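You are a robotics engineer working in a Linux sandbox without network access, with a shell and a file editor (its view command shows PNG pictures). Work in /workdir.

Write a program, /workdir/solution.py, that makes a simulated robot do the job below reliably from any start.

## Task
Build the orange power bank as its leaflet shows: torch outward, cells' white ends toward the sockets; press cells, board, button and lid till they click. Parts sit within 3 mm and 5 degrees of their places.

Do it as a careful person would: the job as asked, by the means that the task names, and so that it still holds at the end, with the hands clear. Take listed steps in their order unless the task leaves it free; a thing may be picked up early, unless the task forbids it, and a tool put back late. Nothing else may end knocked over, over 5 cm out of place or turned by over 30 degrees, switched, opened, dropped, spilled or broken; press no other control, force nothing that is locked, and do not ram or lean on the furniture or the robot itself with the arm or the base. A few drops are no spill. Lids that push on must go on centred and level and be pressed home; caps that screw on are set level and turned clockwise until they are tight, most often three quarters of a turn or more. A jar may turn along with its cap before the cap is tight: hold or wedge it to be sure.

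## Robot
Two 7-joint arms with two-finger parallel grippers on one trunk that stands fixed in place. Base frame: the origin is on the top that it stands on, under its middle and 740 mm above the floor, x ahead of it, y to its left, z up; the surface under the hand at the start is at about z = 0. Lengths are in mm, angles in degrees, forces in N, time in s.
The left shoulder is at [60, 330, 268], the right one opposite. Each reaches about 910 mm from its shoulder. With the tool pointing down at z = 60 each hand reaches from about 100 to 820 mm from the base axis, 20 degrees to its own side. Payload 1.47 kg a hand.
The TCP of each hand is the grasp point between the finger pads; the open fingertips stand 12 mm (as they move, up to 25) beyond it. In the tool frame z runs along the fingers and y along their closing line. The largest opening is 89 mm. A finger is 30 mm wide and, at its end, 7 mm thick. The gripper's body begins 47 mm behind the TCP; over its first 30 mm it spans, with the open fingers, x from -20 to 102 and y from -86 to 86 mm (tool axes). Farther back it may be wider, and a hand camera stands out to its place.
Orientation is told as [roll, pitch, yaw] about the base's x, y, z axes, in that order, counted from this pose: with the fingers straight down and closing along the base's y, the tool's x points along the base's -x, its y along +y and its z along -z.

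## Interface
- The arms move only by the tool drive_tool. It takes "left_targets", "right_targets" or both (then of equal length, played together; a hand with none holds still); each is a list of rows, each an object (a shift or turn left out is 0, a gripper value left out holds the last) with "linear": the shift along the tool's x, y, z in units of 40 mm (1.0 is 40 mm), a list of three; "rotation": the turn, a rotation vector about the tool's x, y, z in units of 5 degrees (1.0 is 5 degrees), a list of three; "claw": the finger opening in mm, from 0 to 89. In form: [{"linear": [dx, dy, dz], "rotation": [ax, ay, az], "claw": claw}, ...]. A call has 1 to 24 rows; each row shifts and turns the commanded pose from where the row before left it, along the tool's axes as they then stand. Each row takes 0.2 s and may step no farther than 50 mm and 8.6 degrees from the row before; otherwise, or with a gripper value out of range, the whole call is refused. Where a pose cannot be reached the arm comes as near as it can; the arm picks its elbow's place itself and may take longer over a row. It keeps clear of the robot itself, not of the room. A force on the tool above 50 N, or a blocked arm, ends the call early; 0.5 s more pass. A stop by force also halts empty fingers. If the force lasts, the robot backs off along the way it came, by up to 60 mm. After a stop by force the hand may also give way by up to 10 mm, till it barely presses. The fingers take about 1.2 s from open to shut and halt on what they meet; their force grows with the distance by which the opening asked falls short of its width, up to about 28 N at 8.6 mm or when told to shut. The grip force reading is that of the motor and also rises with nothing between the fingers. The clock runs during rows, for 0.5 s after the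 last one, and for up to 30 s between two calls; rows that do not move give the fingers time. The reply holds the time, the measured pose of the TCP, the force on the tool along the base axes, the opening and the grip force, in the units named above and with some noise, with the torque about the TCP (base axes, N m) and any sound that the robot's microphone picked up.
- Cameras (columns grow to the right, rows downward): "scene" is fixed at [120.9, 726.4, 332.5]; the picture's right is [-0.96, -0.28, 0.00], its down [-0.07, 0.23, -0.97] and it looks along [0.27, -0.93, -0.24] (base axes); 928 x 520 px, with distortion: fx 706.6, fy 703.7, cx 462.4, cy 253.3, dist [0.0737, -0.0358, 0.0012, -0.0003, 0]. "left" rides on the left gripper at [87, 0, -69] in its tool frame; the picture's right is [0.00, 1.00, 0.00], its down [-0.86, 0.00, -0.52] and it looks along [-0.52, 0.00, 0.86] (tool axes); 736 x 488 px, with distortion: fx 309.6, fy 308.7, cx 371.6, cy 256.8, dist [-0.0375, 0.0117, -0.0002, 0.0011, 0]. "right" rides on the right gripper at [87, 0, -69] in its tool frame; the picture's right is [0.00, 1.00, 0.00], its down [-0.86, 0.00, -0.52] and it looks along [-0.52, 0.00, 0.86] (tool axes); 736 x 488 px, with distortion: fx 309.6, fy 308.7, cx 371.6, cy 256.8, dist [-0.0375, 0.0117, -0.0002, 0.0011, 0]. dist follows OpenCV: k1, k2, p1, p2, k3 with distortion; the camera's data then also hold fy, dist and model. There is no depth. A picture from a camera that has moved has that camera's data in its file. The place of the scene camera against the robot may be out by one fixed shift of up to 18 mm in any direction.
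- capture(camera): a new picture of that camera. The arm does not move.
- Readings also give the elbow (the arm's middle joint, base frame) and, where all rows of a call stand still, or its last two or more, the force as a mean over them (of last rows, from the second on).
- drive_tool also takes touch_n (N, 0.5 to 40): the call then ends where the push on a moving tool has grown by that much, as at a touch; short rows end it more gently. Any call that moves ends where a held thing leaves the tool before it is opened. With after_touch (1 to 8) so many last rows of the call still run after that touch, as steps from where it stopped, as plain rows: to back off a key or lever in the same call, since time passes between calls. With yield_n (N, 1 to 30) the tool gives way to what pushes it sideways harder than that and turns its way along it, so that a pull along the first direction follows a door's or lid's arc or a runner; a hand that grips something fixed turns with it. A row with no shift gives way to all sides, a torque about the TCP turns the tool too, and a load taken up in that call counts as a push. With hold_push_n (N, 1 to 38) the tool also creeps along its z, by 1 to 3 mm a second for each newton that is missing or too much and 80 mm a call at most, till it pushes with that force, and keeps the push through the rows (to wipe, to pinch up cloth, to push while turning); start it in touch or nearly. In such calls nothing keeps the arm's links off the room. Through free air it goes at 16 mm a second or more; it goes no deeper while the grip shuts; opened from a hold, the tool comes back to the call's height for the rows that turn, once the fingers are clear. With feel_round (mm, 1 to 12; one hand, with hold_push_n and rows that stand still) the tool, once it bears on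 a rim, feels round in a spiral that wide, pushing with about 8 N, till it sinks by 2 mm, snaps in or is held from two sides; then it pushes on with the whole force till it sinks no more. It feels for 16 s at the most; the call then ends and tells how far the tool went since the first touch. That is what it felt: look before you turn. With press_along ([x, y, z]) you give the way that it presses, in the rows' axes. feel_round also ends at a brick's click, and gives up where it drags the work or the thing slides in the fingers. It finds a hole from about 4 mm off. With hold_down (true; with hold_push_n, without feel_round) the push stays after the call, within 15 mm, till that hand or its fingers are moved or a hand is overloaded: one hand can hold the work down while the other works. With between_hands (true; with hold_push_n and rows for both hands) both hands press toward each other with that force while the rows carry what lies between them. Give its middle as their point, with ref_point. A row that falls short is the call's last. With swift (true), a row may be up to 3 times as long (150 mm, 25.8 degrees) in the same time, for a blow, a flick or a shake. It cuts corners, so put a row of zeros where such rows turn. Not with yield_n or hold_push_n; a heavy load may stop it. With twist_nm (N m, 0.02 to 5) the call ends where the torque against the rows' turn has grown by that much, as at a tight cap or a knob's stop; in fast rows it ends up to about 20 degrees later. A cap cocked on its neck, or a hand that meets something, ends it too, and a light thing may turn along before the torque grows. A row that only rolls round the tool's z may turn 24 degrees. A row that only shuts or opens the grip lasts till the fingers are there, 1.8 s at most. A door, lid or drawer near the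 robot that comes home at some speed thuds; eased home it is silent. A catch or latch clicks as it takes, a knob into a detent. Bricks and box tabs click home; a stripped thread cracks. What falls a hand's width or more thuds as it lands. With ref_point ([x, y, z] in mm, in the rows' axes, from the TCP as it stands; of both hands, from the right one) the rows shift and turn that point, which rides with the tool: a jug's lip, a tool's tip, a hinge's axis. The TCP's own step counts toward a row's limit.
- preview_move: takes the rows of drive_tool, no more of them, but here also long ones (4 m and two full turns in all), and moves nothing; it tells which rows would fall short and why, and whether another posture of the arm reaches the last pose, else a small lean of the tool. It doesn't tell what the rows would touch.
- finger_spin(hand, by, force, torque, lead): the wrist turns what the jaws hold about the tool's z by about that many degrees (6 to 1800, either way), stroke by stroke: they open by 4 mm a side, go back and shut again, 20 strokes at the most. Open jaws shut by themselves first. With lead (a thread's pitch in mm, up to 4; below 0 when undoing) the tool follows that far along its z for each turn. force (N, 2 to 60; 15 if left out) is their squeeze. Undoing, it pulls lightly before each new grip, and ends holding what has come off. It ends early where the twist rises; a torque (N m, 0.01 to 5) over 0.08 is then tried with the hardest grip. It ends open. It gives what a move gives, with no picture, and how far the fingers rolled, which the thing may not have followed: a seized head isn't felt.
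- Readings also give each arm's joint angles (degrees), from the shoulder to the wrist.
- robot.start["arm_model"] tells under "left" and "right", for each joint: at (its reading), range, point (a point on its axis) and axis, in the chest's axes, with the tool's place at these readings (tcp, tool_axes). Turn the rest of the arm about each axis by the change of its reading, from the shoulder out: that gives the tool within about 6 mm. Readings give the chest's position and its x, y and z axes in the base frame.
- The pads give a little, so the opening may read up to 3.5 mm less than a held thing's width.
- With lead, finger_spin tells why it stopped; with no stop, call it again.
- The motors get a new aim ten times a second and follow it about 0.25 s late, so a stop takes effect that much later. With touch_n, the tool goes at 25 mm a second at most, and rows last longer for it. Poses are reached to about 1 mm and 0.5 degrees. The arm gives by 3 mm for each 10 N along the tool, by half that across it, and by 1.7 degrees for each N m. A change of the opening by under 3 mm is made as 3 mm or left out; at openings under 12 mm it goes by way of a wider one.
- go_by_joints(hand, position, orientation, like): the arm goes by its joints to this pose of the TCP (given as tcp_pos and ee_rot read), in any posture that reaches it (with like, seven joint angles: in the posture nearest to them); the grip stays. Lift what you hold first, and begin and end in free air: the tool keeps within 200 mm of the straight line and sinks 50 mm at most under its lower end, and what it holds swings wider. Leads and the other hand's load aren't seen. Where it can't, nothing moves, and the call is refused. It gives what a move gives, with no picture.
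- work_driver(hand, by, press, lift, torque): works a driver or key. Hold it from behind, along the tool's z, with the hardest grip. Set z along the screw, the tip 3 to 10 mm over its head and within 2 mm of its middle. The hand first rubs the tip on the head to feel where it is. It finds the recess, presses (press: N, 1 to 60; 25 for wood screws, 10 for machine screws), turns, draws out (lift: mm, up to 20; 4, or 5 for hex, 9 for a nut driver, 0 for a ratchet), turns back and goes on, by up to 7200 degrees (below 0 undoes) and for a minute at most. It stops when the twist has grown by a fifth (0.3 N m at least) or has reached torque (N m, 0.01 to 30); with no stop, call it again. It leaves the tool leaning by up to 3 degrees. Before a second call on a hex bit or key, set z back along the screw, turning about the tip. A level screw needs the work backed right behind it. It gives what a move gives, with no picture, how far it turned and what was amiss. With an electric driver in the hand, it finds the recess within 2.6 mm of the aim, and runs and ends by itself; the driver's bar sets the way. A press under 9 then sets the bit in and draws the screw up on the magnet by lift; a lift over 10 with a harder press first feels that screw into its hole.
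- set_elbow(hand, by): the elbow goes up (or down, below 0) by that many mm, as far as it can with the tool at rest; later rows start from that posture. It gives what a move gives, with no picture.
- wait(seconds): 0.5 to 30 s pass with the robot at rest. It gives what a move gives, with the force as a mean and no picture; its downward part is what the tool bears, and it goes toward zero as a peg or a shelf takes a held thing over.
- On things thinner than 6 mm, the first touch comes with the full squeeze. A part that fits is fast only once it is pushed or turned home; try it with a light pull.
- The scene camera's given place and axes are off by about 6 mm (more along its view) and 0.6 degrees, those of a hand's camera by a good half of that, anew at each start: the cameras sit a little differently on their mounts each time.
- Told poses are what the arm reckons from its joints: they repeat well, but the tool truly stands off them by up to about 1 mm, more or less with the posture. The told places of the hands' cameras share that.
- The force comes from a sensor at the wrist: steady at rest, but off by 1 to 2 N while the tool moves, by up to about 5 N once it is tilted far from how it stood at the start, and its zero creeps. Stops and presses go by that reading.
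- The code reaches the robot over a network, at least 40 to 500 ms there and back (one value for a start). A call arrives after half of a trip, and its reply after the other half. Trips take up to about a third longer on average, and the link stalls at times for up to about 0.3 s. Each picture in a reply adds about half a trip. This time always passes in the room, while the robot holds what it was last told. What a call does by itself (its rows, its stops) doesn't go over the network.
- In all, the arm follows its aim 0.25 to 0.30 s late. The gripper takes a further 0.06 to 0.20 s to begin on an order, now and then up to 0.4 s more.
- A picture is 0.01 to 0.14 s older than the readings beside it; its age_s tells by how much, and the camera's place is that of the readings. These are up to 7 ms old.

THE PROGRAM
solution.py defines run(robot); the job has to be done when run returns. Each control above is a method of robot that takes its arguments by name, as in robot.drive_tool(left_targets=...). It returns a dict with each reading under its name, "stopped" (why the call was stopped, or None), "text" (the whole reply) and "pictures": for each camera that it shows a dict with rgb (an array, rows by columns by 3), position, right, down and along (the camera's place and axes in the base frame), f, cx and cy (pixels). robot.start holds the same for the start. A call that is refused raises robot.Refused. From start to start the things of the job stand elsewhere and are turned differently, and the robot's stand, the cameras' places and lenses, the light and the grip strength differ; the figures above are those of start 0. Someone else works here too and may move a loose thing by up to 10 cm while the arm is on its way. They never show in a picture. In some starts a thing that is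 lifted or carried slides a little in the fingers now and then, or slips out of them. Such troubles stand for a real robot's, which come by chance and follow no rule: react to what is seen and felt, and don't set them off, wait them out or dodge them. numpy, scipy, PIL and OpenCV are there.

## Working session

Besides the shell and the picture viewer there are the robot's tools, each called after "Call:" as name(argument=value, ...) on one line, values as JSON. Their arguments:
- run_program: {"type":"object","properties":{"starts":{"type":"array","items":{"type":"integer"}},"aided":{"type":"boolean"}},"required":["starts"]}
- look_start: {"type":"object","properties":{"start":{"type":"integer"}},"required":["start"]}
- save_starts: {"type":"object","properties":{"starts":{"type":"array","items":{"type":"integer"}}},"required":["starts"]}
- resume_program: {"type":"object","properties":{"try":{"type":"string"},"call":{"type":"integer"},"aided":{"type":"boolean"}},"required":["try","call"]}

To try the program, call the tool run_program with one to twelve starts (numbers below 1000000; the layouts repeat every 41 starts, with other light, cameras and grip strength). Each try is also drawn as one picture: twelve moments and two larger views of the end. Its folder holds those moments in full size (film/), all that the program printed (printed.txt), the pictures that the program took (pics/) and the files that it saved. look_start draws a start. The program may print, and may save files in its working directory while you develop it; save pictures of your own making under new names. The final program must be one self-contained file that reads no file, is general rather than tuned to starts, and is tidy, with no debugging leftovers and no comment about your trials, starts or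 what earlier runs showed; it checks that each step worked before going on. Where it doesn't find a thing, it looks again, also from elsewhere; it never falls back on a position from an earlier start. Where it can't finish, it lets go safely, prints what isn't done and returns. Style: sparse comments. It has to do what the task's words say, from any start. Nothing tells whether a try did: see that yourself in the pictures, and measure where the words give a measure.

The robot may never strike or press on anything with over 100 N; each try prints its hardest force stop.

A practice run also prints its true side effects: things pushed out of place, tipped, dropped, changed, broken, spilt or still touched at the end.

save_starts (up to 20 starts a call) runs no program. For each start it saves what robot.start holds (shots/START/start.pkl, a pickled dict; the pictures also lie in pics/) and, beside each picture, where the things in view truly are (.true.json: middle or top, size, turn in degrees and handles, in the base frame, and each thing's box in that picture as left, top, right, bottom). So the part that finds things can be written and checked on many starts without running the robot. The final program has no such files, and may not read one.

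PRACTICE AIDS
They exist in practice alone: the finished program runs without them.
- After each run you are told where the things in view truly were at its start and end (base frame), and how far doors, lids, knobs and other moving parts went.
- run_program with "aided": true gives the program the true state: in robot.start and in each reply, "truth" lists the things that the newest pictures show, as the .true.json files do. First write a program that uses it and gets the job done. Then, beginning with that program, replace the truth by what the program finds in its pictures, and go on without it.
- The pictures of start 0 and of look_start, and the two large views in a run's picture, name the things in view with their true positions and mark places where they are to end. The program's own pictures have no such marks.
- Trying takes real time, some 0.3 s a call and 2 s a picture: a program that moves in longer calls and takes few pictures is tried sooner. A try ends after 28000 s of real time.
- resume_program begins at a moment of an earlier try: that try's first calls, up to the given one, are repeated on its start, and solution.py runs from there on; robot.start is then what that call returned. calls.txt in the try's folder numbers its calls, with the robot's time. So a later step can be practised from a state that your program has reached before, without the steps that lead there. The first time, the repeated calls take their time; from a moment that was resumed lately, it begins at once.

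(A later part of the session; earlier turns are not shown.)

```bash
cd /workdir && sed -n 431,849p src/f_job.py; cat src/g_run.py
```

```text
    def line_up(self, hand, goal, leeway, touch=4):
        """Comes down to a pose, and again if the joints' friction leaves the tool beside it. Tells whether it came freely."""
        aim = goal
        for tries_left in range(3, -1, -1):
            if self.line(hand, aim, 3, rest=1, touch_n=touch):
                return False
            if (np.abs(self.stray(hand, goal)) < leeway).all() or not tries_left:
                return True
            aim = frame(0.7 * (goal - self.pose(hand))[:3, 3] * [1, 1, 0]) @ aim
            self.line(hand, raised(aim, 4), 4)

    def lower(self, goal, entry, stop):
        """Lowers the load till it touches, or to a height over the goal; a plate feels for its slot. Returns the height."""
        hand = self.load.hand
        if self.line_up(hand, raised(goal, entry), 0.45):
            self.line(hand, raised(self.aim[hand], stop - entry), 1.2, touch_n=4)
        if self.load.thing.kind in SLOTS and self.pose(hand)[2, 3] > goal[2, 3] + 3.5:
            self.note("feel", self.load.thing.kind, goal, self.pose(hand), 0)
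            self.drive(hand, [{}, {}], hold_push_n=6, feel_round=3, press_along=(-UP @ goal[:3, :3]).tolist())
            self.aim[hand] = self.pose(hand)
        self.note("down", self.load.thing.kind, goal, self.pose(hand), stop)
        return self.pose(hand)[2, 3] - goal[2, 3]

    def hook_on(self, goal, end):
        """Lowers the lid with one end low, draws that end up to its plate and levels it, so that the other end clears too."""
        def tool(inward, height, pitch):
            return goal @ offset @ frame((end * (93 - inward), 0, height), turn_about(1, end * pitch)) @ flat(-93 * end, 0) @ inv(offset)

        hand, offset = self.load.hand, self.load.offset
        self.line(hand, tool(-2, 22, 3.5), 8)
        if self.line_up(hand, tool(-2, 15, 3.5), (0.8, 0.4)):
            goal = self.aim[hand] @ inv(tool(-2, 15, 3.5)) @ goal
            if not (self.line(hand, tool(-2, 4.5, 3.5), 1.2, touch_n=4) or self.line(hand, tool(1.2, 4.5, 3.5), 1)):
                self.shell.pose = self.shell.pose @ flat(-1.6 * end, 0)
                if not self.line(hand, tool(2.5, 4.5, 0), 1, touch_n=6):
                    self.line(hand, tool(1.4, -1.5, 0), 1.2, touch_n=4)
        self.note("down", "lid", goal, self.pose(hand), end)
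        return self.pose(hand)[2, 3] - goal[2, 3]

    def set_down(self, put):
        load = self.load
        goal = put.pose @ inv(load.offset)
        self.hover(load.hand, put.posture, raised(goal, put.lift))
        self.line(load.hand, raised(goal, 22))
        self.lower(goal, 14, put.lift or -4)
        if load.thing.kind == "shell":
            self.shell.pose = put.pose
        else:
            self.loose.append(load.thing.put_at(put.pose))
        self.release(max(load.grasp.width + 8, 14))

    def put_back(self):
        """Sets the load down where it came from, or else on a free spot."""
        load = self.load
        self.rise(load.hand)
        for poses in itertools.islice(itertools.chain([[load.thing.pose]] * (not load.thing.stray), self.free_spots(load.thing)), 20):
            places = [(pose, 0) for pose in poses]
            put = self.reach_place(load.hand, places, load.thing, inv(load.offset), load.grasp.width, self.joints(load.hand))
            if put.posture is not None:
                with contextlib.suppress(Barred):
                    return self.set_down(put)
        for poses in itertools.islice(self.free_spots(load.thing), 0, 60, 3):
            tool = frame((poses[0] - self.aim[load.hand] @ load.offset)[:3, 3] * [1, 1, 0]) @ self.aim[load.hand]
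            if self.open_line(load.hand, tool):
                self.line(load.hand, tool)
                self.lost[load.thing.part] = tool @ load.offset
                return self.let_down()
        raise Trouble("the %s cannot be set down" % load.thing.kind)

    def relay(self, things, stand=False):
        """Brings one of these parts to a spot where it is easier to take, standing it up if asked. Tells whether it could."""
        first = things[0]
        for poses in itertools.islice(self.free_spots(first), 0, 60, 3):
            poses = [pose @ first.standing() for pose in poses] if stand else poses
            plan = self.plan(things, [(pose, 0) for pose in poses if self.is_easy(first.put_at(pose))], direct=stand)
            self.note("plan", "relay" + " up" * stand, plan)
            if plan.hand:
                self.take(plan)
                self.set_down(plan.put)
                return True
        return False

    def shift_shell(self, needed=True):
        """Moves the shell, as little as will do, to where all its seats can be reached; best of all out in front of the robot."""
        options = []
        for dx, dy, turn in itertools.product(range(-140, 261, 20), range(-200, 201, 20), range(-90, 91, 15)):
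            pose = frame((dx, dy, 0)) @ self.shell.pose @ flat(0, 0, 0, turn)
            rear = rear_of(self.shell, pose)
            if (dx or dy or turn) and rear > (-20 if needed else 95):
                cost = np.hypot(dx, dy) + 1.5 * abs(turn) + 2.5 * max(0, 130 - rear)
                options += [(cost + price, gap, pose) for gap, price in ((28, 0), (20, 60), (13, 220))[:2 + needed]]
        for _, gap, pose in sorted(options, key=lambda option: option[0]):
            if self.is_free(self.shell, pose, gap) and self.is_handy(pose, 45):
                plan = self.plan([self.shell], [(pose, 0)])
                self.note("plan", "shell to %d %d %d" % (*pose[:2, 3], yaw_of(pose)), plan)
                if plan.hand:
                    self.take(plan)
                    self.set_down(plan.put)
                    return True
        return False

    def cramp(self, point):
        """How near a point of the table is to the robot, the leaflet or the wall."""
        return (sum(max(0, 210 - norm(point[:2] - t.pose[:2, 3])) for t in FIXTURES) + max(0, 150 - point[0])
                + max(0, point[0] + 70 - self.room.front) + max(0, self.room.mat_right + 70 - point[1]))

    def pushes(self, thing):
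        """Pairs of the shut fingers' spot behind a part and a push from there toward free room, best first."""
        corners, standing, options = apply(thing.pose, thing.shape.corners), thing.kind in SLOTS, []
        x, y, z = middle = (corners.min(0) + corners.max(0)) / 2
        for far, turn in itertools.product((22, 38, 55), range(0, 360, 180 if standing else 45)):
            way = flat(x, y, 2 * z - 7 if standing else max(z - 1.5, 0.5), yaw_of(thing.pose) + turn)
            back, push = apply(inv(way), corners)[:, 0].min(), way[:3, 0] * far
            loss = self.cramp(middle + push) - self.cramp(middle)
            if (standing or loss < 12) and self.is_free(thing, frame(push) @ thing.pose, 10):
                cost = loss + far * (2 if standing else 0.5) + 4 * (turn % 180 > 0) + 4 * (turn % 90 > 0)
                options += [(cost, way @ flat(back - 12, 0, 0, 90), push), (cost + 25, way @ flat(back - 22, 0), push + 4 * unit(push))]
        return [option[1:] for option in sorted(options, key=lambda option: option[0])]

    def shove(self, thing):
        """Pushes a part with the shut fingers, so that a standing plate falls over. Tells whether it could."""
        things = self.around(thing)
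        for start, push in self.pushes(thing):
            tool = self.point_at(start, [grasp for grasp in POINTING if all(
                finger_room(frame(part * push + UP) @ start @ grasp.pose, 0, things) > 1 for part in (0, 0.5, 1))])
            if tool is not None:
                hand = self.hand
                self.line(hand, raised(tool, 25))
                if self.line(hand, tool, 2, rest=1, touch_n=3):
                    self.line(hand, raised(self.aim[hand], 1))
                self.line(hand, frame(push + 3 * unit(push)) @ self.aim[hand], 2.5, touch_n=8)
                self.line(hand, frame(-5 * unit(push)) @ self.aim[hand], 3)
                self.line(hand, raised(self.aim[hand], HOVER), 8)
                self.lost[thing.part] = frame(push) @ thing.pose
                return True
        return False

    def make_room(self, thing):
        """Takes away a loose part, or the shell, that lies close beside a part. Tells whether it could."""
        def gap(neighbour):
            return neighbour.shape.distance(apply(inv(neighbour.pose) @ thing.pose, thing.shape.points[::3])).min()

        neighbours = [t for t in self.loose + [self.shell] if t.kind not in SLOTS and not beneath(t, thing.pose[None, :3, 3], 0)[0]]
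        return any(self.shift_shell() if t is self.shell else self.relay([t]) for t in sorted(neighbours, key=gap) if t is not thing and gap(t) < 22)

    def fetch(self, kind, seat):
        for _ in range(7):
            things = [thing for thing in self.loose if thing.part == kind]
            in_the_way = [thing for thing in things if beneath(self.shell, apply(thing.pose, thing.shape.points[::5]), 0).any()]
            things = in_the_way or things
            if not things:
                raise Missing("no %s is to be seen" % kind)
            first = things[0]
            slotted = first.kind in SLOTS and any(beneath(t, first.pose[None, :3, 3], 0)[0] for t in (self.shell, *self.rests.values()))
            if first.kind in SLOTS and first.stray and not slotted and self.shove(first):
                raise Missing("the %s had to be laid over to show which way is up" % kind)
            if first.stray and self.fumbles > 2 and not slotted and self.shove(first):
                self.fumbles = 0
                raise Missing("the %s had to be pushed clear" % kind)
            if first.kind in FALLEN:
                moved = (not first.stray and self.relay(things, stand=True)) or self.relay(things)
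            elif (kind == "lid" and in_the_way or kind == "pad" and tilt_of(first.pose) > 6) and self.relay(things):
                moved = True
            else:
                plan = self.plan(things, self.seats(kind, seat))
                self.note("plan", kind, plan)
                if plan.hand:
                    return self.take(plan)
                moved = self.relay(things) if self.is_handy(self.shell.pose) else self.shift_shell()
            if not moved:
                if not slotted and self.shove(first):
                    raise Missing("the %s had to be pushed clear" % kind)
                if not self.make_room(first):
                    break
        self.barred.clear()
        raise Missing("the %s cannot be brought to its place" % kind)

    def in_slot(self, seat):
        """Whether the held plate has sunk into its slot and not beside it. Feeling for the slot may have dragged the shell."""
        self.sight_shell([self.look(self.load.hand)], 3)
        off = inv(self.shell.pose @ seat) @ self.pose(self.load.hand) @ self.load.offset
        self.note("slot", self.load.thing.kind, round(off[0, 3], 1), round(off[1, 3], 1))
        return abs(off[0, 3]) < 2.4

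    def check_pads(self, shots):
        """The pads lie loose, so one that has been shifted has to be laid again before the lid goes on."""
        built, count = self.built(), len(self.todo)
        for thing, pad in zip(self.fitted[-2:], built[-2:]):
            others = [t for t in built if t is not pad] + [self.shell]
            views = [(shot.among(others + self.held(shot)), pad.shape) for shot in shots]
            pose, share = fit_lengthwise(views, pad.pose, [2, 2, 0.7, 1, 1, 1.5])
            self.note("pads", "pad", pad.pose, pose, share)
            if share < 0.5 or norm((pose - pad.pose)[:2, 3]) > 3:
                self.fitted.remove(thing)
                self.todo.insert(0, ("pad", thing.pose))
                self.lost["pad"] = pose
        if len(self.todo) > count:
            self.pad_alarms += 1
            raise Stuck("a pad has left its place")

    def insert(self, kind, seat):
        load, manner = self.load, MANNERS[kind]
        if load.thing.kind != kind or not load.grasp.direct:
            raise Stuck("the %s was on its way to the table" % load.thing.part)
        hand = load.hand
        put = self.reach_place(hand, self.seats(kind, seat), load.thing, inv(load.offset), load.grasp.width, self.joints(hand))
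        if put.posture is None:
            raise Stuck("the %s cannot be put in as it is held" % kind)
        seat = inv(self.shell.pose) @ put.pose
        self.hover(hand, put.posture, raised(put.pose @ inv(load.offset), put.lift))
        for i, nudge in enumerate(manner.nudges):
            if i % 3 == 0 or kind == "lid":
                self.line(hand, raised(self.shell.pose @ seat @ inv(load.offset), HOVER), 8)
                shots = self.side_looks(hand, LID_VIEWS, 2) if kind == "lid" else []
                shot = self.look(hand)
                self.sight_load(shot)
                self.sight_shell(shots + [shot], 2.5)
                if kind == "lid" and self.pad_alarms < 4:
                    self.check_pads(shots + [shot])
            if kind != "lid":
                self.line(hand, raised(self.shell.pose @ seat @ inv(load.offset), 24 if kind == "cell" else 17), 8)
                self.sight_shell([self.look(hand)], 2.5 if i else 1)
            goal = self.shell.pose @ seat @ flat(*nudge) @ inv(load.offset)
            lift = min(least_lift(kind, goal, put.opening, self.around()), put.lift + 4) if kind == "cell" else put.lift
            entry = max(lift, manner.entry) + 2.5
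            height = self.hook_on(goal, SIDES[i % 2]) if kind == "lid" else self.lower(goal, entry, lift or -1.5 * (kind != "pad"))
            if kind in SLOTS:
                if -1.7 < height < manner.proud and self.in_slot(seat):
                    self.line(hand, raised(self.aim[hand], 1))
                    return self.release(put.opening)
            elif self.clicked() or height < max(manner.proud, lift + 1.2) or (kind == "cell" and i > 4 and height < entry):
                return self.release(put.opening)
            self.line(hand, raised(self.aim[hand], max(entry - height, 0) + 3), 4)
        raise Stuck("the %s does not go into its place" % kind)

    def check(self, kind, seat):
        """Looks whether the part sits in its place."""
        hand = self.hand
        self.claw(hand, 30 if kind in SLOTS else 60)
        shot = self.look(hand)
        if kind != "lid":
            self.sight_shell([shot], 2.5, [Thing(kind, self.shell.pose @ seat)])
        views = [(shot.among([self.shell] + self.built()), SHAPES[kind])]
        place, turns = self.shell.pose @ seat, {"cell": (0.02, 1, 1.5), "button": (0.02, 0.02, 0.02)}.get(kind, (1, 1, 1.5))
        pose, share = (fit_lengthwise if kind == "pad" else fit)(views, place, np.r_[2, 2, 0.7, turns])
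        self.note("check", kind, place, pose, share)
        self.note("paint", kind, Pattern([Thing(kind, np.eye(4))]).match([views[0][0]], pose))
        if share < (0.7 if kind == "pad" else 0.45):
            self.lost[kind] = place
            raise Missing("the %s is not in its place" % kind)
        askew = norm((pose - place)[:2, 3]) > MANNERS[kind].leeway or abs(wrap(yaw_of(pose) - yaw_of(place))) > 3.5
        if askew and not (kind in PRESS_SPOTS and self.clicked()):
            self.loose.append(Thing(kind, level(pose), kind not in SLOTS))
            raise Barred("the %s lies askew" % kind)

    def unhook(self, seat, tool):
        """Wipes the fingertips in over both ends of a cell's bay, so that an end that lies on a rib drops in."""
        for side in SIDES:
            start, end = (frame(self.shell.pose[:3, :3] @ (side * x, 0, 4)) @ tool for x in (53, 39))
            self.line(self.hand, raised(tool, 16))
            if self.open_line(self.hand, start):
                self.line(self.hand, raised(start, 12))
                if not self.line(self.hand, start, 2, touch_n=3):
                    self.line(self.hand, end, 1.5, touch_n=6)
                self.line(self.hand, raised(self.aim[self.hand], 12), 4)
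        self.line(self.hand, raised(tool, HOVER))
        self.check("cell", seat)

    def point_at(self, spot, grasps):
        """Brings a shut hand over a spot, held in the easiest of these ways, and returns the tool's pose on the spot."""
        options = [(*self.posture(hand, spot @ grasp.pose, 0, self.joints(hand)), hand, grasp) for hand in HANDS for grasp in grasps]
        for _, posture, hand, grasp in sorted((o for o in options if o[1] is not None), key=lambda o: o[0] + o[3].price):
            with contextlib.suppress(Barred):
                self.make_ready(hand, 0)
                self.hover(hand, posture, spot @ grasp.pose)
                return spot @ grasp.pose
        return None

    def poise(self, kind, seat, point):
        """Readies a shut hand for pressing on a point of a seated part and returns the tool's pose there."""
        spot = self.shell.pose @ seat @ frame(point)
        for tool in (spot @ grasp.pose for grasp in POINTING):
            if norm(untwist(inv(self.aim[self.hand]) @ tool)[3:]) < 30 and self.open_line(self.hand, raised(tool, 20), tool, raised(tool, HOVER)):
                self.claw(self.hand, 0)
                return tool
        tool, before = self.point_at(spot, POINTING), self.shell.pose
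        if tool is None:
            raise Trouble("no hand reaches the spot to be pressed")
        if kind != "lid":
            self.sight_shell([self.look(self.hand)], 2.5, [Thing(kind, before @ seat)])
        return self.shell.pose @ inv(before) @ tool

    def press(self, kind, seat):
        """Presses a part with the shut fingers till it clicks."""
        for spot in PRESS_SPOTS.get(kind, ()):
            if self.clicked():
                return
            goal = self.poise(kind, seat, spot)
            hand = self.hand
            self.line(hand, raised(goal, 20))
            if not self.line(hand, raised(goal, 10), 4, touch_n=3):
                self.line(hand, raised(goal, -3), 1.2, touch_n=3)
            self.note("touch", kind, goal, self.pose(hand), self.force(hand))
            height = self.pose(hand)[2, 3] - goal[2, 3]
            if kind == "cell" and spot[0] == 0 and height > 2.5:
                self.unhook(seat, goal)
                continue
            if kind != "cell" and height > 4.5:
                self.line(hand, raised(goal, HOVER), 8)
                break
            for _ in range(16):
                force = self.force(hand)
                if self.clicked() or force[2] > 45 or self.pose(hand)[2, 3] < goal[2, 3] - 4.5:
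                    break
                aside = ((goal - self.pose(hand))[:3, 3] + 0.15 * force) * [1, 1, 0]
                self.line(hand, frame(0.5 * aside - min(2.5, (49 - force[2]) / 3.5) * UP) @ self.aim[hand], 1.3, rest=1)
            self.note("pressed", kind, goal, self.pose(hand), (self.force(hand), self.clicked()))
            self.line(hand, raised(goal, 6), 4)
            self.line(hand, raised(goal, HOVER))
        if kind in PRESS_SPOTS and not self.clicked():
            upturned = kind == "button" and kind in self.lost
            self.loose.append(Thing("upturned button" if upturned else kind, self.shell.pose @ seat, True))
            raise Barred("the %s does not click" % kind)

    def rock(self):
        """Tips the closed bank a little onto either end, so that a plate that leans in its slot falls upright."""
        plan = self.plan([self.shell], [(self.shell.pose, 0)])
        if not plan.hand:
            raise Missing("no hand reaches round the closed bank")
        hand, opening = plan.hand, plan.pick.opening
        self.make_ready(hand, opening)
        self.hover(hand, plan.pick.posture, self.shell.pose @ plan.grasp.pose)
        self.claw(hand, opening)
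        self.sight_shell([self.look(hand)], 2.5)
        offset = self.grip(hand, self.shell, plan.grasp, opening)
        self.load, home = Load(hand, self.shell, plan.grasp, offset, self.width(hand)), self.aim[hand]
        for end in SIDES:
            edge = self.shell.pose @ flat(94 * end, 0)
            self.line(hand, edge @ frame(rot=turn_about(1, ROCKING * end)) @ inv(edge) @ home, 0.6, rest=2)
            self.line(hand, home, 0.6, rest=2)
        self.release(opening)
        self.settled = True

    def fallen_home(self):
        """Whether a part that is due lies in a seat already; that step is then brought forward."""
        for (i, (kind, seat)), thing in itertools.product(enumerate(self.todo), self.loose):
            off = inv(self.shell.pose @ seat) @ thing.pose
            askew = abs(wrap(yaw_of(off), {"pad": 180, "button": 1}.get(kind, 360)))
            if (kind == thing.kind == self.todo[0][0] and (kind != "lid" or self.clicked()) and askew < 4 + 4 * self.clicked()
                    and norm(off[:2, 3]) < MANNERS[kind].leeway + 3 * self.clicked() and off[2, 3] < MANNERS[kind].proud):
                self.todo.insert(0, self.todo.pop(i))
                self.loose.remove(thing)
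                return True
        return False

    def advance(self, trouble):
        """Fits the next part, after making up for the last trouble."""
        if isinstance(trouble, Stuck):
            self.put_back()
        surveyed = self.stale
        if surveyed:
            self.survey()
        if not self.todo:
            return self.rock()
        at_home = (surveyed or self.clicked()) and not self.load and self.fallen_home()
        if not (self.fitted or self.load or at_home):
            handy = self.is_handy(self.shell.pose)
            if not handy or rear_of(self.shell, self.shell.pose) < 70:
                self.shift_shell(needed=not handy)
        if not (self.load or at_home) and self.todo[0][0] == "cell" and self.wanted()["cell"] % 2 == 0:
            self.order_lanes()
        kind, seat = self.todo[0]
        if at_home:
            tool = self.poise(kind, seat, (0, 0, 10))
            self.line(self.hand, raised(tool, HOVER))
        else:
            if not self.load:
                self.fetch(kind, seat)
            self.clicks_before = self.clicks
            self.insert(kind, seat)
        self.check(kind, seat)
        self.press(kind, seat)
        self.fitted.append(Thing(*self.todo.pop(0)))
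        self.clicks_before = self.clicks

    def build(self):
        self.room = self.room or self.find_room()
        trouble, setbacks = None, collections.Counter()
        while not self.settled:
            try:
                self.advance(trouble)
                trouble = None
            except (Barred, Missing, Slipped, Stuck, np.linalg.LinAlgError, self.robot.Refused) as error:
                trouble = error
                self.note("again", trouble)
                self.stale |= not isinstance(error, Barred)
                setbacks[len(self.todo)] += 1 if isinstance(error, Barred) else 2
                if setbacks[len(self.todo)] > 36:
                    raise
                if isinstance(error, Slipped):
                    self.lost[error.part] = error.pose
                    self.read(self.robot.wait(seconds=1.5))

    def let_down(self):
        hand = self.load.hand
        self.line(hand, raised(self.aim[hand], -self.aim[hand][2, 3]), 3, touch_n=4)
        self.release(min(self.width(hand) + 10, 89))

    def withdraw(self):
        """Sets down what a hand still holds and takes the hand away."""
        for way in (self.put_back, self.let_down):
            with contextlib.suppress(Trouble, self.robot.Refused):
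                if self.load:
                    way()
        with contextlib.suppress(Trouble, self.robot.Refused):
            if self.room:
                self.rise(self.hand)
                self.travel(self.hand, PARKED[self.hand])


def run(robot):
    builder = Builder(robot)
    try:
        builder.build()
        print("The power bank is built.")
    except (Trouble, np.linalg.LinAlgError, robot.Refused) as error:
        left = ["fit the " + kind for kind, _ in builder.todo] + ["settle the plates"]
        print("Not finished: %s. Still to do: %s." % (error, ", ".join(left)))
    builder.withdraw()
```

```bash
cd /workdir && sed -n 1,85p src/e_find.py; cat dev/kin.py; cat mk.sh final.sh; cat dev/dev.py
```

```text
# ---------------------------------------------------------------- finding

def level_grid(z, x, y, step):
    return np.stack(np.meshgrid(np.arange(*x, step), np.arange(*y, step), [z], indexing="ij"), -1)[:, :, 0]


def beneath(thing, points, margin):
    """Whether points lie straight over or under a thing, grown by the margin."""
    points = apply(inv(thing.pose), np.asarray(points) * [1, 1, 0] - 20 * UP)
    return thing.shape.hides(1e5 * thing.pose[2, :3], points, margin)


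def contrast(a, b, paint):
    return ramp(norm(a - b) / (np.minimum(a, b).mean(-1) + 40), *((0.05, 0.14) if paint == "foam" else (0.12, 0.3)))


def on_plane(shot, z, x, y, step):
    """Points of a level grid and the colours seen there."""
    points = level_grid(z, x, y, step)
    seen = shot.shows(points.reshape(-1, 3)).reshape(points.shape[:2])
    return points, shot.colours(shot.pixels(points)) * seen[..., None]


def evenly_lit(shot):
    """A copy of the picture, scaled by how bright the mat shows in it."""
    shot, colours = copy.copy(shot), shot.rgb[::4, ::4]
    mat = colours[likeness(colours, "mat") > 0.8]
    if len(mat) > 300:
        shot.rgb = shot.rgb * np.float32(90 / np.median(mat.mean(1)))
    return shot


def mat_corner(shots):
    """The far right corner of the work mat."""
    mat = 0
    for shot in shots:
        points, colours = on_plane(shot, 0, (100, 640), (-1000, 100), 3)
        mat = np.maximum(mat, likeness(colours, "mat"))
    labels, _ = ndimage.label(ndimage.binary_opening(mat > 0.5, iterations=2))
    found = points[(labels > 0) & (np.bincount(labels.ravel())[labels] > 600)]
    if not len(found):
        raise Missing("the work mat is not to be seen")
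    return np.percentile(found[:, 0], 99.5), np.percentile(found[:, 1], 0.3)


PATCHES = {
    "shell": [("orange", (-84, 84, 12), (-17, 17, 3), 7)],
    "lid": [("orange", (-84, 40, 8), (-17, 17, 3), 15), ("black", (60.5, 65.5, 2), (-2.5, 2.5, 2), 15)],
    "torch plate": [("chalk", (0, 0, 1), (-16, 16, 4), z) for z in (14, 18)],
    "contact plate": [("blue", (0, 0, 1), (-16, 16, 4), z) for z in (14, 18)],
    "socket plate": [("soot", (0, 0, 1), (-16, 16, 4), z) for z in (14, 18)],
    "cell": [("green", (-27, 16, 6), (-4, 4, 2), 3), ("white", (25, 29, 2), (-4, 4, 2), 3)],
    "board": [("red", (-13, -3, 2), (-16, -7, 2), 1.5), ("red", (-3, -3, 1), (-16, 16, 4), 1.5), ("grey", (4, 11, 2), (-9, 9, 2), 8)],
    "button": [("yellow", (-3, 3, 2), (-3, 3, 2), z) for z in (4, 11)],
    "pad": [("foam", (-26, 26, 4), (-14, 14, 3), 3)],
    "lying torch plate": [("chalk", (-7, 7, 3), (s * 9, s * 17, 2), 2.5) for s in SIDES] + [("yellow", (1.5, 4.5, 2), (-1.5, 1.5, 2), 2.5)],
    "prone torch plate": [("chalk", (-7, 7, 3), (-17, 17, 7), 2.5)],
    "lying contact plate": [("blue", (-8, -5, 2), (-17, 17, 5), 2.5), ("blue", (-1, 7, 3), (-3, 3, 2), 2.5)],
    "lying socket plate": [("soot", (x, x, 1), (-17, 17, 5), 2.5) for x in (-8, -5, 7.5)],
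    "prone board": [("red", (-11, 13, 5), (-16, 16, 5), 8.2)],
    "lying button": [("yellow", (-4, 4, 3), (-3, 3, 2), 8)],
    "cell rest": [("white", (-22, 22, 3), (-65, 65, 5), 4)],
    "pad rest": [("grey", (-28, 28, 4), (-45, 45, 6), 8)],
}


class Pattern:
    """What a thing, with others on it, shows from above: painted spots, and spots astride its outline."""

    def __init__(self, things):
        self.spots, self.paints = np.zeros((0, 3)), np.zeros(0, str)
        for thing in things:
            bare = ~beneath(thing, self.spots, 1.0)
            rows = [(paint, (x, y, z)) for paint, xs, ys, z in PATCHES[thing.kind] for x in np.linspace(*xs) for y in np.linspace(*ys)]
            self.spots = np.vstack([self.spots[bare], apply(thing.pose, [p for _, p in rows])])
            self.paints = np.r_[self.paints[bare], [paint for paint, _ in rows]]
        counts = np.array([np.sum(self.paints == paint) for paint in self.paints])
        self.weights = counts ** -0.6 / np.sum(counts ** -0.6)
        self.paint = PATCHES[things[0].kind][0][0]
        corners = apply(things[0].pose, things[0].shape.corners)
        low, high = corners.min(0), corners.max(0)
        self.half, middle = (high - low)[:2] / 2, (high + low)[:2] / 2
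        ways = [(u, s) for s in SIDES for u in (-0.7, -0.25, 0.25, 0.7)]
"""Kinematic dry run of the whole job on random layouts."""
import pickle,sys,time,os,traceback
os.environ['OMP_NUM_THREADS']=os.environ['OPENBLAS_NUM_THREADS']='1'
SRC=os.environ.get('SRC','/workdir/src')
for f in ('a_kin','b_arms','c_see','d_parts','e_find','f_job'): exec(open(f'{SRC}/{f}.py').read())
np.set_printoptions(precision=1,suppress=True,linewidth=200)
LAY=pickle.load(open('/workdir/dev/layouts.pkl','rb'))
class Fake:
    class Refused(Exception): pass
    def __init__(s):
        s.q={'left':np.array([43.0,-15.3,-5.4,119.2,-1.5,75.9,-141.7]),'right':np.array([19.3,-25.1,-3.4,132.8,-1.5,72.5,-163.3])}
        s.w={h:89. for h in HANDS}; s.n=0; s.path=0; s.start=s.reply(); s.short=0
    def reply(s,stopped=None):
        s.n+=1; o={'stopped':stopped,'text':''}
        for h in HANDS:
            T=tool_at(h,s.q[h]); o[h+'_tcp_pos']=T[:3,3]; o[h+'_ee_rot']=Rotation.from_matrix(T[:3,:3]@TOOL_DOWN).as_euler('xyz',degrees=True)
            o[h+'_joint angles']=s.q[h]; o[h+'_width']=s.w[h]; o[h+'_grasp_force']=20; o[h+'_ft_force']=[0,0,0]
        return o
    def wait(s,seconds): return s.reply()
    def preview_move(s,**k): return {'text':''}
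    def drive_tool(s,left_targets=None,right_targets=None,**k):
        h='left' if left_targets else 'right'; T=tool_at(h,s.q[h])
        for row in left_targets or right_targets:
            T=T@twist(np.r_[40*np.array(row.get('linear',(0,0,0))),5*np.array(row.get('rotation',(0,0,0)))])
            if 'claw' in row: s.w[h]=row['claw']
        Q,ok=follow(h,s.q[h],T); s.q[h]=Q[0]; s.short+=not ok[0]
        return s.reply()
    def go_by_joints(s,hand,position,orientation,like):
        s.path+=norm((np.array(like)-s.q[hand])*JOINT_WEIGHT); s.q[hand]=np.array(like); return s.reply()
def layout(seed,cramp=False):
    r=np.random.default_rng(seed); front=r.choice([505,505,505,505,455])
    new=r.choice([-420,-420,-420,-470,-520,-620,-670,-720]); room=Room((front,new)); d=front-505
    out=[Thing('cell rest',flat(305+d,new+465,0,-90))]
    for kind,xs,ys in (('plate rest',(140,275),(80,270)),('board rest',(235,440),(95,275)),('pad rest',(310,465),(30,235))):
        for _ in range(5000):
            t=Thing(kind,flat(r.uniform(*xs)+d*(kind!='plate rest'),new+r.uniform(*ys),0,-90+r.uniform(-24,24))); P=apply(t.pose,t.shape.points[::3])
            if norm(t.pose[:2,3]-[60,-330])>115 and all(o.shape.distance(apply(inv(o.pose),P)).min()>20 for o in out+FIXTURES): break
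        out.append(t)
        out+=[Thing(k,t.pose@p) for k,p in RACK.items()] if kind=='plate rest' else [Thing('board',t.pose@flat(.8,0,13))] if kind=='board rest' else [Thing('pad',t.pose@p.pose) for p in RESTING_PADS]
    for kind in ('shell','lid','cell','cell','cell','cell','button'):
        for _ in range(5000):
            x=r.uniform(50,front-15 if kind!='shell' else 370 if not cramp else 170); y=new+r.uniform(15,590 if kind!='shell' else 520)
            if kind=='shell' and not cramp and r.uniform()<.5: x=r.uniform(200,370)
            t=Thing(kind,flat(x,y,RESTING.get(kind,0),r.uniform(0,360))); P=apply(t.pose,t.shape.points[::3])
            if P[:,0].max()<front+15 and P[:,1].min()>new-25 and norm(t.pose[:2,3]-[60,-330])>160 and norm(t.pose[:2,3])>135 and all(o.shape.distance(apply(inv(o.pose),P)).min()>(45 if o in FIXTURES else 22) for o in out+FIXTURES): break
        out.append(t)
    return room,out
class Sim(Builder):
    verbose=False
    def __init__(s,room,things):
        super().__init__(Fake()); s.room=room; s.events=[]; s.worst=0; s.slow=0
        s.shell=[t for t in things if t.kind=='shell'][0]; s.rests={t.kind:t for t in things if 'rest' in t.kind}
        s.loose=[t for t in things if t.kind!='shell' and 'rest' not in t.kind]; s.first=True; s.fitlog=[]
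    def note(s,what,kind,*a):
        if what=='again': s.events.append('%d:%s'%(len(s.fitted),str(kind)[:34]))
        if what=='plan' and (kind.startswith('shell') or kind.startswith('relay')) and a[0].hand: s.events.append('%d:%s'%(len(s.fitted),kind))
        if s.verbose and what in('plan','again'): print(what,kind,*( (a[0].hand,round(a[0].cost),a[0].hand and a[0].pick.posture,a[0].hand and a[0].put.posture) if what=='plan' and a[0].hand else ()),flush=True)
    def look(s,hand): return Thing('pad',np.eye(4))
    def calibrate(s,hand): s.mount[hand]=NOMINAL_MOUNT
    def held(s,shot): return []
    def survey(s):
        s.rise(s.hand)
        for x,y in SURVEYS[0][1]: s.view_from(x,s.room.mat_right+y,SURVEYS[0][0])
        s.stale=False
    def sight(s,hand,thing): s.side_looks(hand,SIDE_VIEWS,1+(thing.part in SLOTS))
    def sight_shell(s,*a): pass
    def sight_load(s,*a): pass
    def check_pads(s,*a): pass
    def check(s,*a): pass
    def in_slot(s,seat): return True
    def grip(s,hand,thing,grasp,opening):
        s.line(hand,thing.pose@grasp.pose); s.claw(hand,grasp.width); return inv(grasp.pose)
    def lower(s,goal,entry,stop): s.line(s.load.hand,raised(goal,max(stop,0))); return max(stop,0)
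    def hook_on(s,goal,end): s.line(s.load.hand,goal); return 0
    def press(s,kind,seat):
        if kind in PRESS_SPOTS: goal=s.poise(kind,seat,PRESS_SPOTS[kind][0]); s.line(s.hand,raised(goal,HOVER))
    def go(s,hand,posture):
        t=time.process_time()
        try: super().go(hand,posture)
        finally: s.slow=max(s.slow,time.process_time()-t)
        s.fitlog.append((hand,posture))
    carry=0; tours=()
    def travel(s,hand,goal):
        s.leg=[]; super().travel(hand,goal)
        if s.load and s.load.hand==hand and s.leg:
            P=np.vstack(s.leg); L=norm(np.diff(P,axis=0)).sum(); s.carry+=L
            if L>750 or P[:,0].min()<-40 or P[:,2].max()>250: s.events.append('TOUR %d:%s L%d x%d z%d'%(len(s.fitted),s.load.thing.kind[:4],L,P[:,0].min(),P[:,2].max()))
    leg=[]
    def by_joints(s,hand,q,splits=3):
        s.leg.append(np.array([tool_at(hand,s.joints(hand))[:3,3],tool_at(hand,q)[:3,3]])); return super().by_joints(hand,q,splits)
Thing.among=lambda s,*a:s
def dry(seed,cramp=False,verbose=False):
    room,things=layout(seed,cramp); B=Sim(room,things); B.verbose=verbose; t=time.process_time(); p0=B.shell.pose
    try: B.build(); res='ok'
    except Trouble as e: res='FAIL %s'%e
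    except Exception: res='CRASH '+traceback.format_exc()[-600:]
    flips=sum(q[5]<0 or abs(q[4])>100 for h,q in B.fitlog); ev=collections.Counter(B.events)
    print(seed,res,'| room %d shell %s %d -> %s %d | cpu %d slow %d path %d flips %d/%d short %d carry %d |'%(room.mat_right,p0[:2,3].round(),yaw_of(p0),B.shell.pose[:2,3].round(),yaw_of(B.shell.pose),time.process_time()-t,B.slow,B.robot.path,flips,len(B.fitlog),B.robot.short,B.carry),', '.join(k+(' x%d'%n if n>1 else '') for k,n in ev.items()),flush=True)
    return B
if __name__=='__main__':
    for seed in eval(sys.argv[1]): dry(seed,seed>=1000,len(sys.argv)>2)
cat src/a_kin.py src/b_arms.py src/c_see.py src/d_parts.py src/e_find.py src/f_job.py dev/dev.py $2 > solution.py
printf 'def run(robot):\n    %s\n' "$1" >> solution.py
python3 -m py_compile solution.py
cat src/a_kin.py src/b_arms.py src/c_see.py src/d_parts.py src/e_find.py src/f_job.py src/g_run.py | grep -v '^ *self\.note(' > solution.py
python3 -m py_compile solution.py
import pickle, time, traceback
np.set_printoptions(precision=2,suppress=True,linewidth=200)
SKIP=('head pan','left_','right_','clock','chest','left joints','right joints','hardest','stops so','taken')
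class Spy:
    def __init__(s,r): s.r=r; s.start=r.start; s.Refused=r.Refused; s.n=0; s.out=open('log.txt','w'); s.truth=r.start.get('truth',[])
    def __getattr__(s,n):
        f=getattr(s.r,n)
        def g(**k):
            try: o=f(**k)
            except s.Refused as e:
                s.out.write(f'REFUSED {n} {k} {e}\n'); raise
            s.n+=1
            if n=='capture': s.truth=o.get('truth',[])
            h=k.get('hand') or ('left' if 'left_targets' in k else 'right' if 'right_targets' in k else None)
            extra=[l for l in o['text'].split('\n') if not l.startswith(SKIP)]
            line=f"#{s.n} {n} {h} {({a:b for a,b in k.items() if 'targets' not in a and a not in ('hand','position','orientation','like')})}"
            if h and 'clock' in o and n!='preview_move': line+=f" t={o['clock']} p={o[h+'_tcp_pos']} r={o[h+'_ee_rot']} F={o[h+'_ft_force']} M={o[h+'_moment']} w={o[h+'_width']} g={o[h+'_grasp_force']} q={o[h+'_joint angles']}"
            if 'like' in k: line+=f" dq={np.abs(np.array(k['like'])-o[h+'_joint angles']).max():.1f} like={np.round(k['like'],1).tolist()}"
            line+=f' {extra}' if extra else ''
            s.out.write(line+'\n'); s.out.flush()
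            odd=[e for e in extra if not any(w in e for w in ('as much as was asked','every row is in reach','heard: snap'))]
            if odd and n!='capture': s.out.write(f'ODD #{s.n} {n} {h} {odd}\n')
            return o
        return g
NAMES={'bank shell':'shell','bank lid':'lid','torch plate':'torch plate','contact plate':'contact plate','socket plate':'socket plate','battery cell':'cell','red power board':'board','push button':'button','grey foam pad':'pad','cell rest':'cell rest','plate rest':'plate rest','board rest':'board rest','pad rest':'pad rest'}
def true_things(truth):
    out=[]
    for t in truth:
        k=[v for n,v in NAMES.items() if n in t['name']]
        if k: out.append((Thing(k[0],flat(*t['centre'][:2],t['centre'][2]+.25 if k[0]=='cell' else t['foot_top_z'][0],t['yaw'])),t['tilt']))
    return out
class Dev(Builder):
    def __init__(s,robot):
        super().__init__(Spy(robot)); s.meta={}; s.t0=time.time(); Chart.note=lambda c,*a:s.note(*a)
    def say(s,*a):
        s.robot.out.write('>> #%d '%s.robot.n+' '.join(str(x) for x in a)+'\n'); s.robot.out.flush()
    tilts={}; verbose=False
    def watch(s,reply):
        T=reply.get('truth',[]); sh=[t for t in T if 'bank shell' in t['name']]
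        if not sh: return
        S=flat(*sh[0]['centre'][:2],0,sh[0]['yaw']); out=''
        for kind,x in list(SLOTS.items())+[('bank lid',0)]:
            for t in T:
                if kind in t['name']:
                    p=apply(inv(S@flat(x,0)),t['centre']); out+=' %s %+.1f %+.1f z%d t%d'%(kind.split()[kind=='bank lid'][:2],p[0],p[1],p[2],t['tilt'])
                    if kind in SLOTS and norm(p[:2])<6 and p[2]<16 and abs(t['tilt']-s.tilts.get(kind,0))>2:
                        s.tilts[kind]=t['tilt']; s.say('TILT',kind,t['tilt'],'x%+.1f'%p[0],'step',len(s.fitted),'shell tilt',sh[0]['tilt'])
        if s.verbose or len(s.fitted)>=11: s.say('TRUE',sh[0]['centre'],sh[0]['tilt'],out)
    def read(s,reply):
        load=s.load; s.watch(reply)
        try: super().read(reply)
        finally:
            if load:
                tool=s.pose(load.hand); T=[t for t in reply.get('truth',[]) if any(n in t['name'] and v==load.thing.part for n,v in NAMES.items())]
                if T:
                    t=min(T,key=lambda t:norm(np.array(t['centre'])-tool[:3,3])); v=np.r_[apply(inv(tool),t['centre']),0*t['tilt']]
                    if not hasattr(load,'v'): load.v=v
                    if norm(v-load.v)>2.1 and norm((v-load.v)[:3])<40: s.say('SLIDE',load.thing.kind,v-load.v,'w',s.width(load.hand)); load.v=v
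    def look(s,hand):
        sh=super().look(hand); sh.n=s.robot.n
        s.meta[s.robot.n]=dict(room=(s.room.front,s.room.mat_right) if s.room else (511,-420),hand=hand,tcp=s.pose(hand)[:3,3],opening=s.width(hand),mount=s.mount.get(hand),truth=s.robot.truth,
            things=[(t.kind,t.pose) for t in (s.around() if s.shell else [])],load=s.load and (s.load.thing.kind,s.load.offset),fits=[])
        return sh
    def note(s,what,kind,a=None,b=None,c=None):
        if what in('find','confirm','hunt'): s.robot.out.write('   %s %s %.2f %.2f %s\n'%(what,kind,a,b,c[:3,3])); return
        if what=='plan':
            s.say(what,kind,*((a.hand,'cost %.0f price %.0f'%(a.cost,a.grasp.price),a.thing.pose[:2,3],'lift',a.put.lift) if a.hand else ('none',))); return
        if not isinstance(a,np.ndarray): s.say(what,kind,*[np.round(x,2) if isinstance(x,float) else x for x in (a,b,c) if x is not None]); return
        tr=''
        if what in('sight','shell','load','check','pads'):
            s.meta[max(s.meta)]['fits'].append((what,kind or 'shell',a,b))
            T=[t for t in true_things(s.robot.truth) if t[0].kind==(FALLEN[kind].part if kind in FALLEN else kind or 'shell')]
            if T:
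                t,tilt=min(T,key=lambda t:norm(t[0].pose[:3,3]-b[:3,3])); tr='| true-fit %s %.0f tilt %s'%((t.pose[:3,3]-b[:3,3]).round(1),wrap(yaw_of(t.pose)-yaw_of(b)),tilt)
        s.say(what,kind,untwist(inv(a)@b),np.round(c,2) if isinstance(c,float) else c,tr)
    until=None
    def advance(s,trouble):
        if s.until and len(s.fitted)>=s.until: raise Trouble('until')
        if not trouble and s.shell and s.todo:
            pickle.dump((s.mount,s.hand,[[(t.kind,t.pose) for t in L] for L in (s.loose,s.rests.values(),s.fitted,[s.shell])],(s.room.front,s.room.mat_right)),open('state%d.pkl'%len(s.fitted),'wb'))
            s.say('==== STEP',len(s.fitted),s.todo[0][0],'real %.0fs'%(time.time()-s.t0))
        super().advance(trouble)
    drops=()
    def take(s,plan):
        super().take(plan); i=len(s.fitted)
        if i in s.drops and plan.thing.kind!='shell':
            s.drops=[d for d in s.drops if d!=i]; h=plan.hand; u=s.dice.uniform()
            if u<0.3: s.line(h,raised(s.aim[h],-s.dice.uniform(0,15))); how='pick'
            else:
                q0=s.joints(h); way=find_way(s.room,h,q0,plan.put.posture,s.joints(other(h)),s.bulk(h),s.dice,(),()); f=min(1,(u-0.3)/0.6)*(len(way)-1); k=min(int(f),len(way)-2)
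                s.travel(h,way[k]+(f-k)*(way[k+1]-way[k])); how='way %.2f'%(f/(len(way)-1))
            load,s.load=s.load,None; s.drive(h,[{'claw':plan.grasp.width+5},{},{},{},{}]); P=s.pose(h)
            T=[t for t in s.state.get('truth',[]) if any(n in t['name'] and v==load.thing.part for n,v in NAMES.items())]
            t=min(T,key=lambda t:norm(np.array(t['centre'])-P[:3,3]),default=None)
            s.say('DROP',load.thing.kind,how,P[:3,3].round(),t and (t['centre'],t['tilt']))
            raise Slipped(load.thing.part,P@load.offset)
    def restore(s,f):
        s.mount,s.hand,L,c=pickle.loads(bytes.fromhex(EMBEDS[min(EMBEDS,key=lambda t:min(norm(np.array(t)-s.state[h+'_tcp_pos']) for h in HANDS))] if 'EMBEDS' in globals() else EMBED)); s.loose,s.rests,s.fitted,(s.shell,)=[[Thing(*t) for t in l] for l in L]; s.room=Room(c); s.rests={t.kind:t for t in s.rests}
        s.todo=[st for st in STEPS if not any(t.kind==st[0] and norm((t.pose-st[1])[:3,3])<1 for t in s.fitted)]; s.stale=False
    def final(s):
        T=s.state.get('truth',[]); sh=[t for t in T if 'bank shell' in t['name']]
        if not sh: return 'no truth'
        S=flat(*sh[0]['centre'][:2],0,sh[0]['yaw']); out=[]
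        for kind,seat in STEPS:
            c=[t for t in T if any(n in t['name'] and v==kind for n,v in NAMES.items()) and norm(apply(inv(S@seat),t['centre'])[:2])<10]
            out.append(kind[:2]+(' %.1f/%.0f'%(norm(apply(inv(S@seat),c[0]['centre'])[:2]),max(abs(wrap(c[0]['yaw']-sh[0]['yaw'],{'pad':180,'button':1,'contact plate':180,'socket plate':180}.get(kind,360))),c[0]['tilt']*(kind!='cell'))) if c else ' ?'))
        return ' '.join(out)
    def finish(s):
        pickle.dump(s.meta,open('meta.pkl','wb'))
def attempt(B,state=None,drops=(),seed=0,until=None):
    B.drops=drops; B.dice=np.random.default_rng(seed+int(abs(B.state['left_tcp_pos'][0]*10)))
    try:
        if state: B.restore(state)
        B.until=until
        B.build()
        print('DONE',B.final())
    except Trouble as e: print('TROUBLE',e)
    except Exception: print(traceback.format_exc()[-900:])
    finally: B.withdraw(); B.finish()
def from_meta(B):
    m=pickle.loads(bytes.fromhex(EMBED)); h=m['hand']; B.mount[h]=m['mount']; B.hand=h; B.room=Room(m['room'])
    things=[Thing(*t) for t in m['things']]; i=[t.kind for t in things].index('shell'); B.shell=things[i]
    for w,k,a,b in m['fits']:
        if w=='shell': B.shell.pose=level(b)
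    B.fitted=[Thing(*s) for s in STEPS[:len(things)-i-1]]; B.loose=[t for t in things[:i] if 'rest' not in t.kind and t.kind not in('mast','arm base')]; B.rests={t.kind:t for t in things[:i] if 'rest' in t.kind}
    if m['load']:
        k,off=m['load']; B.load=Load(h,Thing(k,B.pose(h)@off),min(grasps_of(k),key=lambda g:norm(untwist(g.pose@off))),off,B.width(h))
    return h
def extra(B): return [l for l in B.state['text'].split('\n') if not l.startswith(SKIP)]
```

```bash
cd /workdir && ls runs/076_start29 runs/076_start29/film; cat runs/076_start29/printed.txt; wc -l runs/076_start29/calls.txt; ls runs/076_start29/pics | wc -l; ls runs/076_start29/pics | head -5; ls shots | head -80 | tr '\n' ' '
```

```text
runs/076_start29:
calls.txt
film
film.png
pics
printed.txt
solution.py

runs/076_start29/film:
00_0s.png
01_16s.png
02_35s.png
03_91s.png
04_145s.png
05_201s.png
06_283s.png
07_376s.png
08_521s.png
09_712s.png
10_850s.png
11_998s.png
Not finished: the torch plate cannot be brought to its place. Still to do: fit the torch plate, fit the contact plate, fit the socket plate, fit the cell, fit the cell, fit the cell, fit the cell, fit the board, fit the button, fit the pad, fit the pad, fit the lid, settle the plates.
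311 runs/076_start29/calls.txt
184
000_left.json
000_left.png
000_right.json
000_right.png
000_scene.json
0 1 10 11 12 13 14 15 16 17 18 19 2 3 4 5 6 7 8 9 
```

View /workdir/runs/076_start29/film.png

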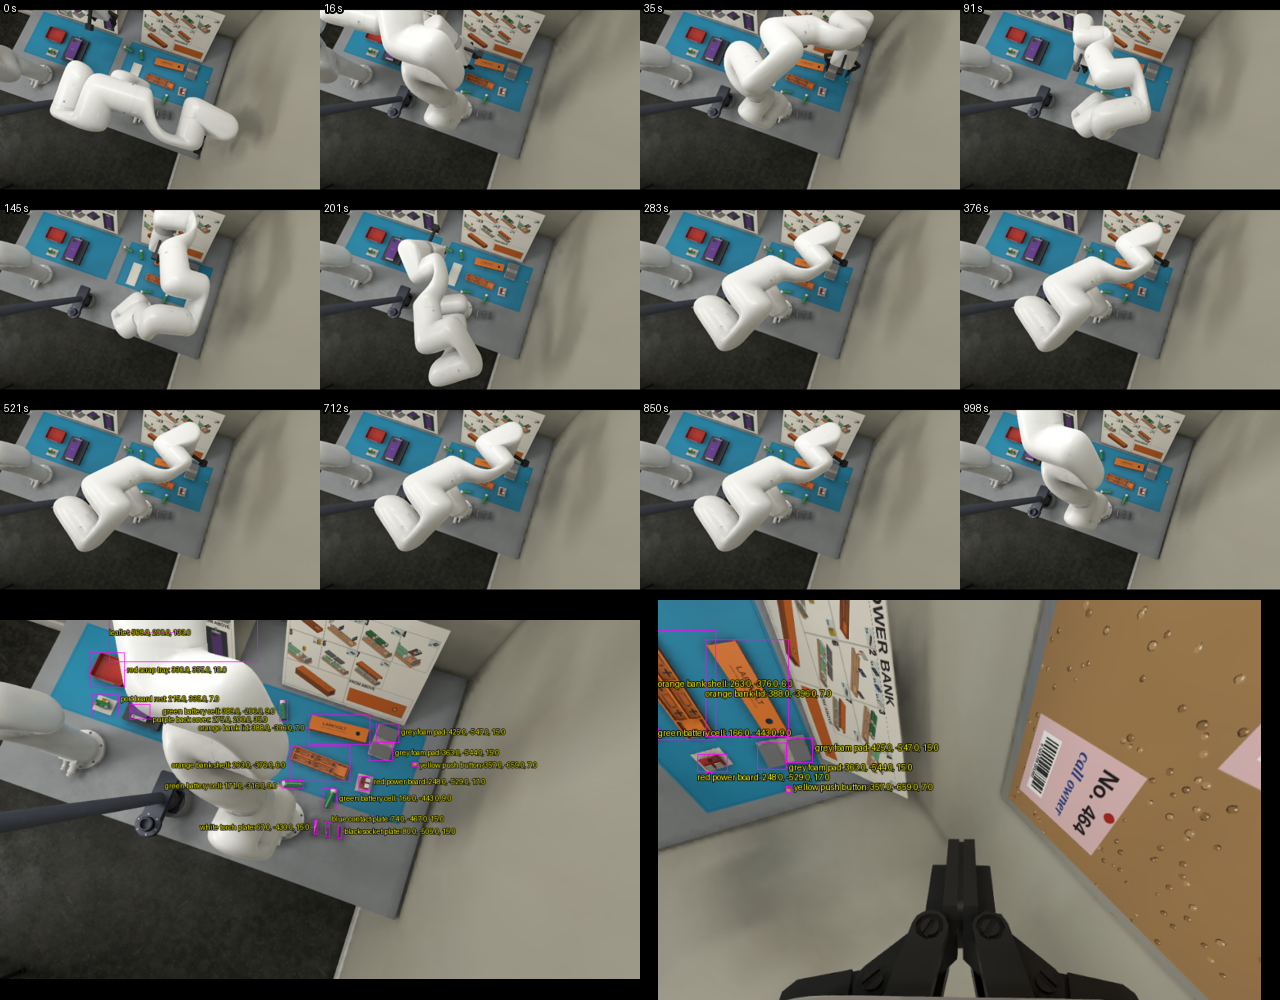

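Call:
save_starts(starts=[29])

```text
shots/29: start.pkl, pics/000_scene.true.json, pics/000_right.true.json, pics/000_left.true.json
```

```bash
cd /workdir && head -60 runs/076_start29/calls.txt | cut -c1-200; cat dev/sheet.py; cat dev/off.py
```

```text
1 1.1 s wait
2 1.2 s capture
3 2.4 s wait
4 2.4 s capture
5 5.2 s go_by_joints
6 7.2 s go_by_joints
7 8.7 s go_by_joints
8 10.2 s go_by_joints
9 13.2 s go_by_joints
10 14.2 s wait
11 14.3 s capture
12 16.4 s drive_tool
13 17.5 s wait
14 17.6 s capture
15 19.5 s drive_tool
16 20.6 s wait
17 20.7 s capture
18 22.6 s drive_tool
19 23.7 s wait
20 23.8 s capture
21 26.4 s go_by_joints
22 28.8 s go_by_joints
23 31.9 s go_by_joints
24 34.9 s go_by_joints
25 36.0 s wait
26 36.1 s capture
27 38.0 s drive_tool
28 39.1 s wait
29 39.2 s capture
30 41.1 s drive_tool
31 42.2 s wait
32 42.3 s capture
33 44.1 s drive_tool
34 45.2 s wait
35 45.3 s capture
36 49.2 s go_by_joints
37 52.9 s go_by_joints
38 54.0 s wait
39 54.0 s capture
40 55.7 s go_by_joints
41 56.8 s wait
42 56.8 s capture
43 58.1 s go_by_joints
44 59.2 s wait
45 59.3 s capture
46 91.2 s go_by_joints
47 92.3 s wait
48 92.4 s capture
49 94.7 s go_by_joints
50 95.8 s wait
51 95.9 s capture
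52 98.2 s go_by_joints
53 99.3 s wait
54 99.4 s capture
55 106.6 s go_by_joints
56 107.7 s wait
57 107.8 s capture
58 144.8 s go_by_joints
59 145.9 s wait
60 146.0 s capture
import sys,glob,cv2,numpy as np
run,a,b=sys.argv[1],int(sys.argv[2]),int(sys.argv[3]); sc=float(sys.argv[4]) if len(sys.argv)>4 else .35
fs=[f for f in sorted(glob.glob('/workdir/runs/%s/pics/*.png'%run),key=lambda f:int(f.split('/')[-1].split('_')[0])) if a<=int(f.split('/')[-1].split('_')[0])<=b and 'scene' not in f]
ims=[]
for f in fs:
    im=cv2.resize(cv2.imread(f),None,fx=sc,fy=sc,interpolation=cv2.INTER_AREA); cv2.putText(im,f.split('/')[-1][:-4],(3,13),0,.45,(0,255,255)); ims.append(im)
n=1560//ims[0].shape[1]; ims+=[0*ims[0]]*(-len(ims)%n)
cv2.imwrite('/tmp/a.png',np.vstack([np.hstack(ims[i:i+n]) for i in range(0,len(ims),n)]))
exec(open('/workdir/dev/lib.py').read())
for f in ('b_arms','e_find','f_job'): exec(open(f'/workdir/src/{f}.py').read())
def offline(run,n):
    m=pickle.load(open('/workdir/runs/%s/meta.pkl'%run,'rb')); m=m[max(k for k in m if k<=n)]
    B=Builder.__new__(Builder); things=[Thing(*t) for t in m['things']]; i=[t.kind for t in things].index('shell'); B.shell=things[i]
    B.fitted=[Thing(*s) for s in STEPS[:len(things)-i-1]]; B.loose=[t for t in things[:i] if 'rest' not in t.kind and t.kind not in('mast','arm base')]; B.rests={t.kind:t for t in things[:i] if 'rest' in t.kind}
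    B.todo=STEPS[len(B.fitted):]; B.barred=[]; B.hand=m['hand']; B.load=None; B.note=lambda *a:None
    B.state={h+'_joint angles':PARKED[h] for h in HANDS}
    if 'room' in m: B.room=Room(m['room'])
    else: S=shots_of(run); B.room=Room(np.array(mat_corner([shot_from(*S[k]) for k in S if S[k][1]['opening']<5][:3]))-[5,0])
    return B
```

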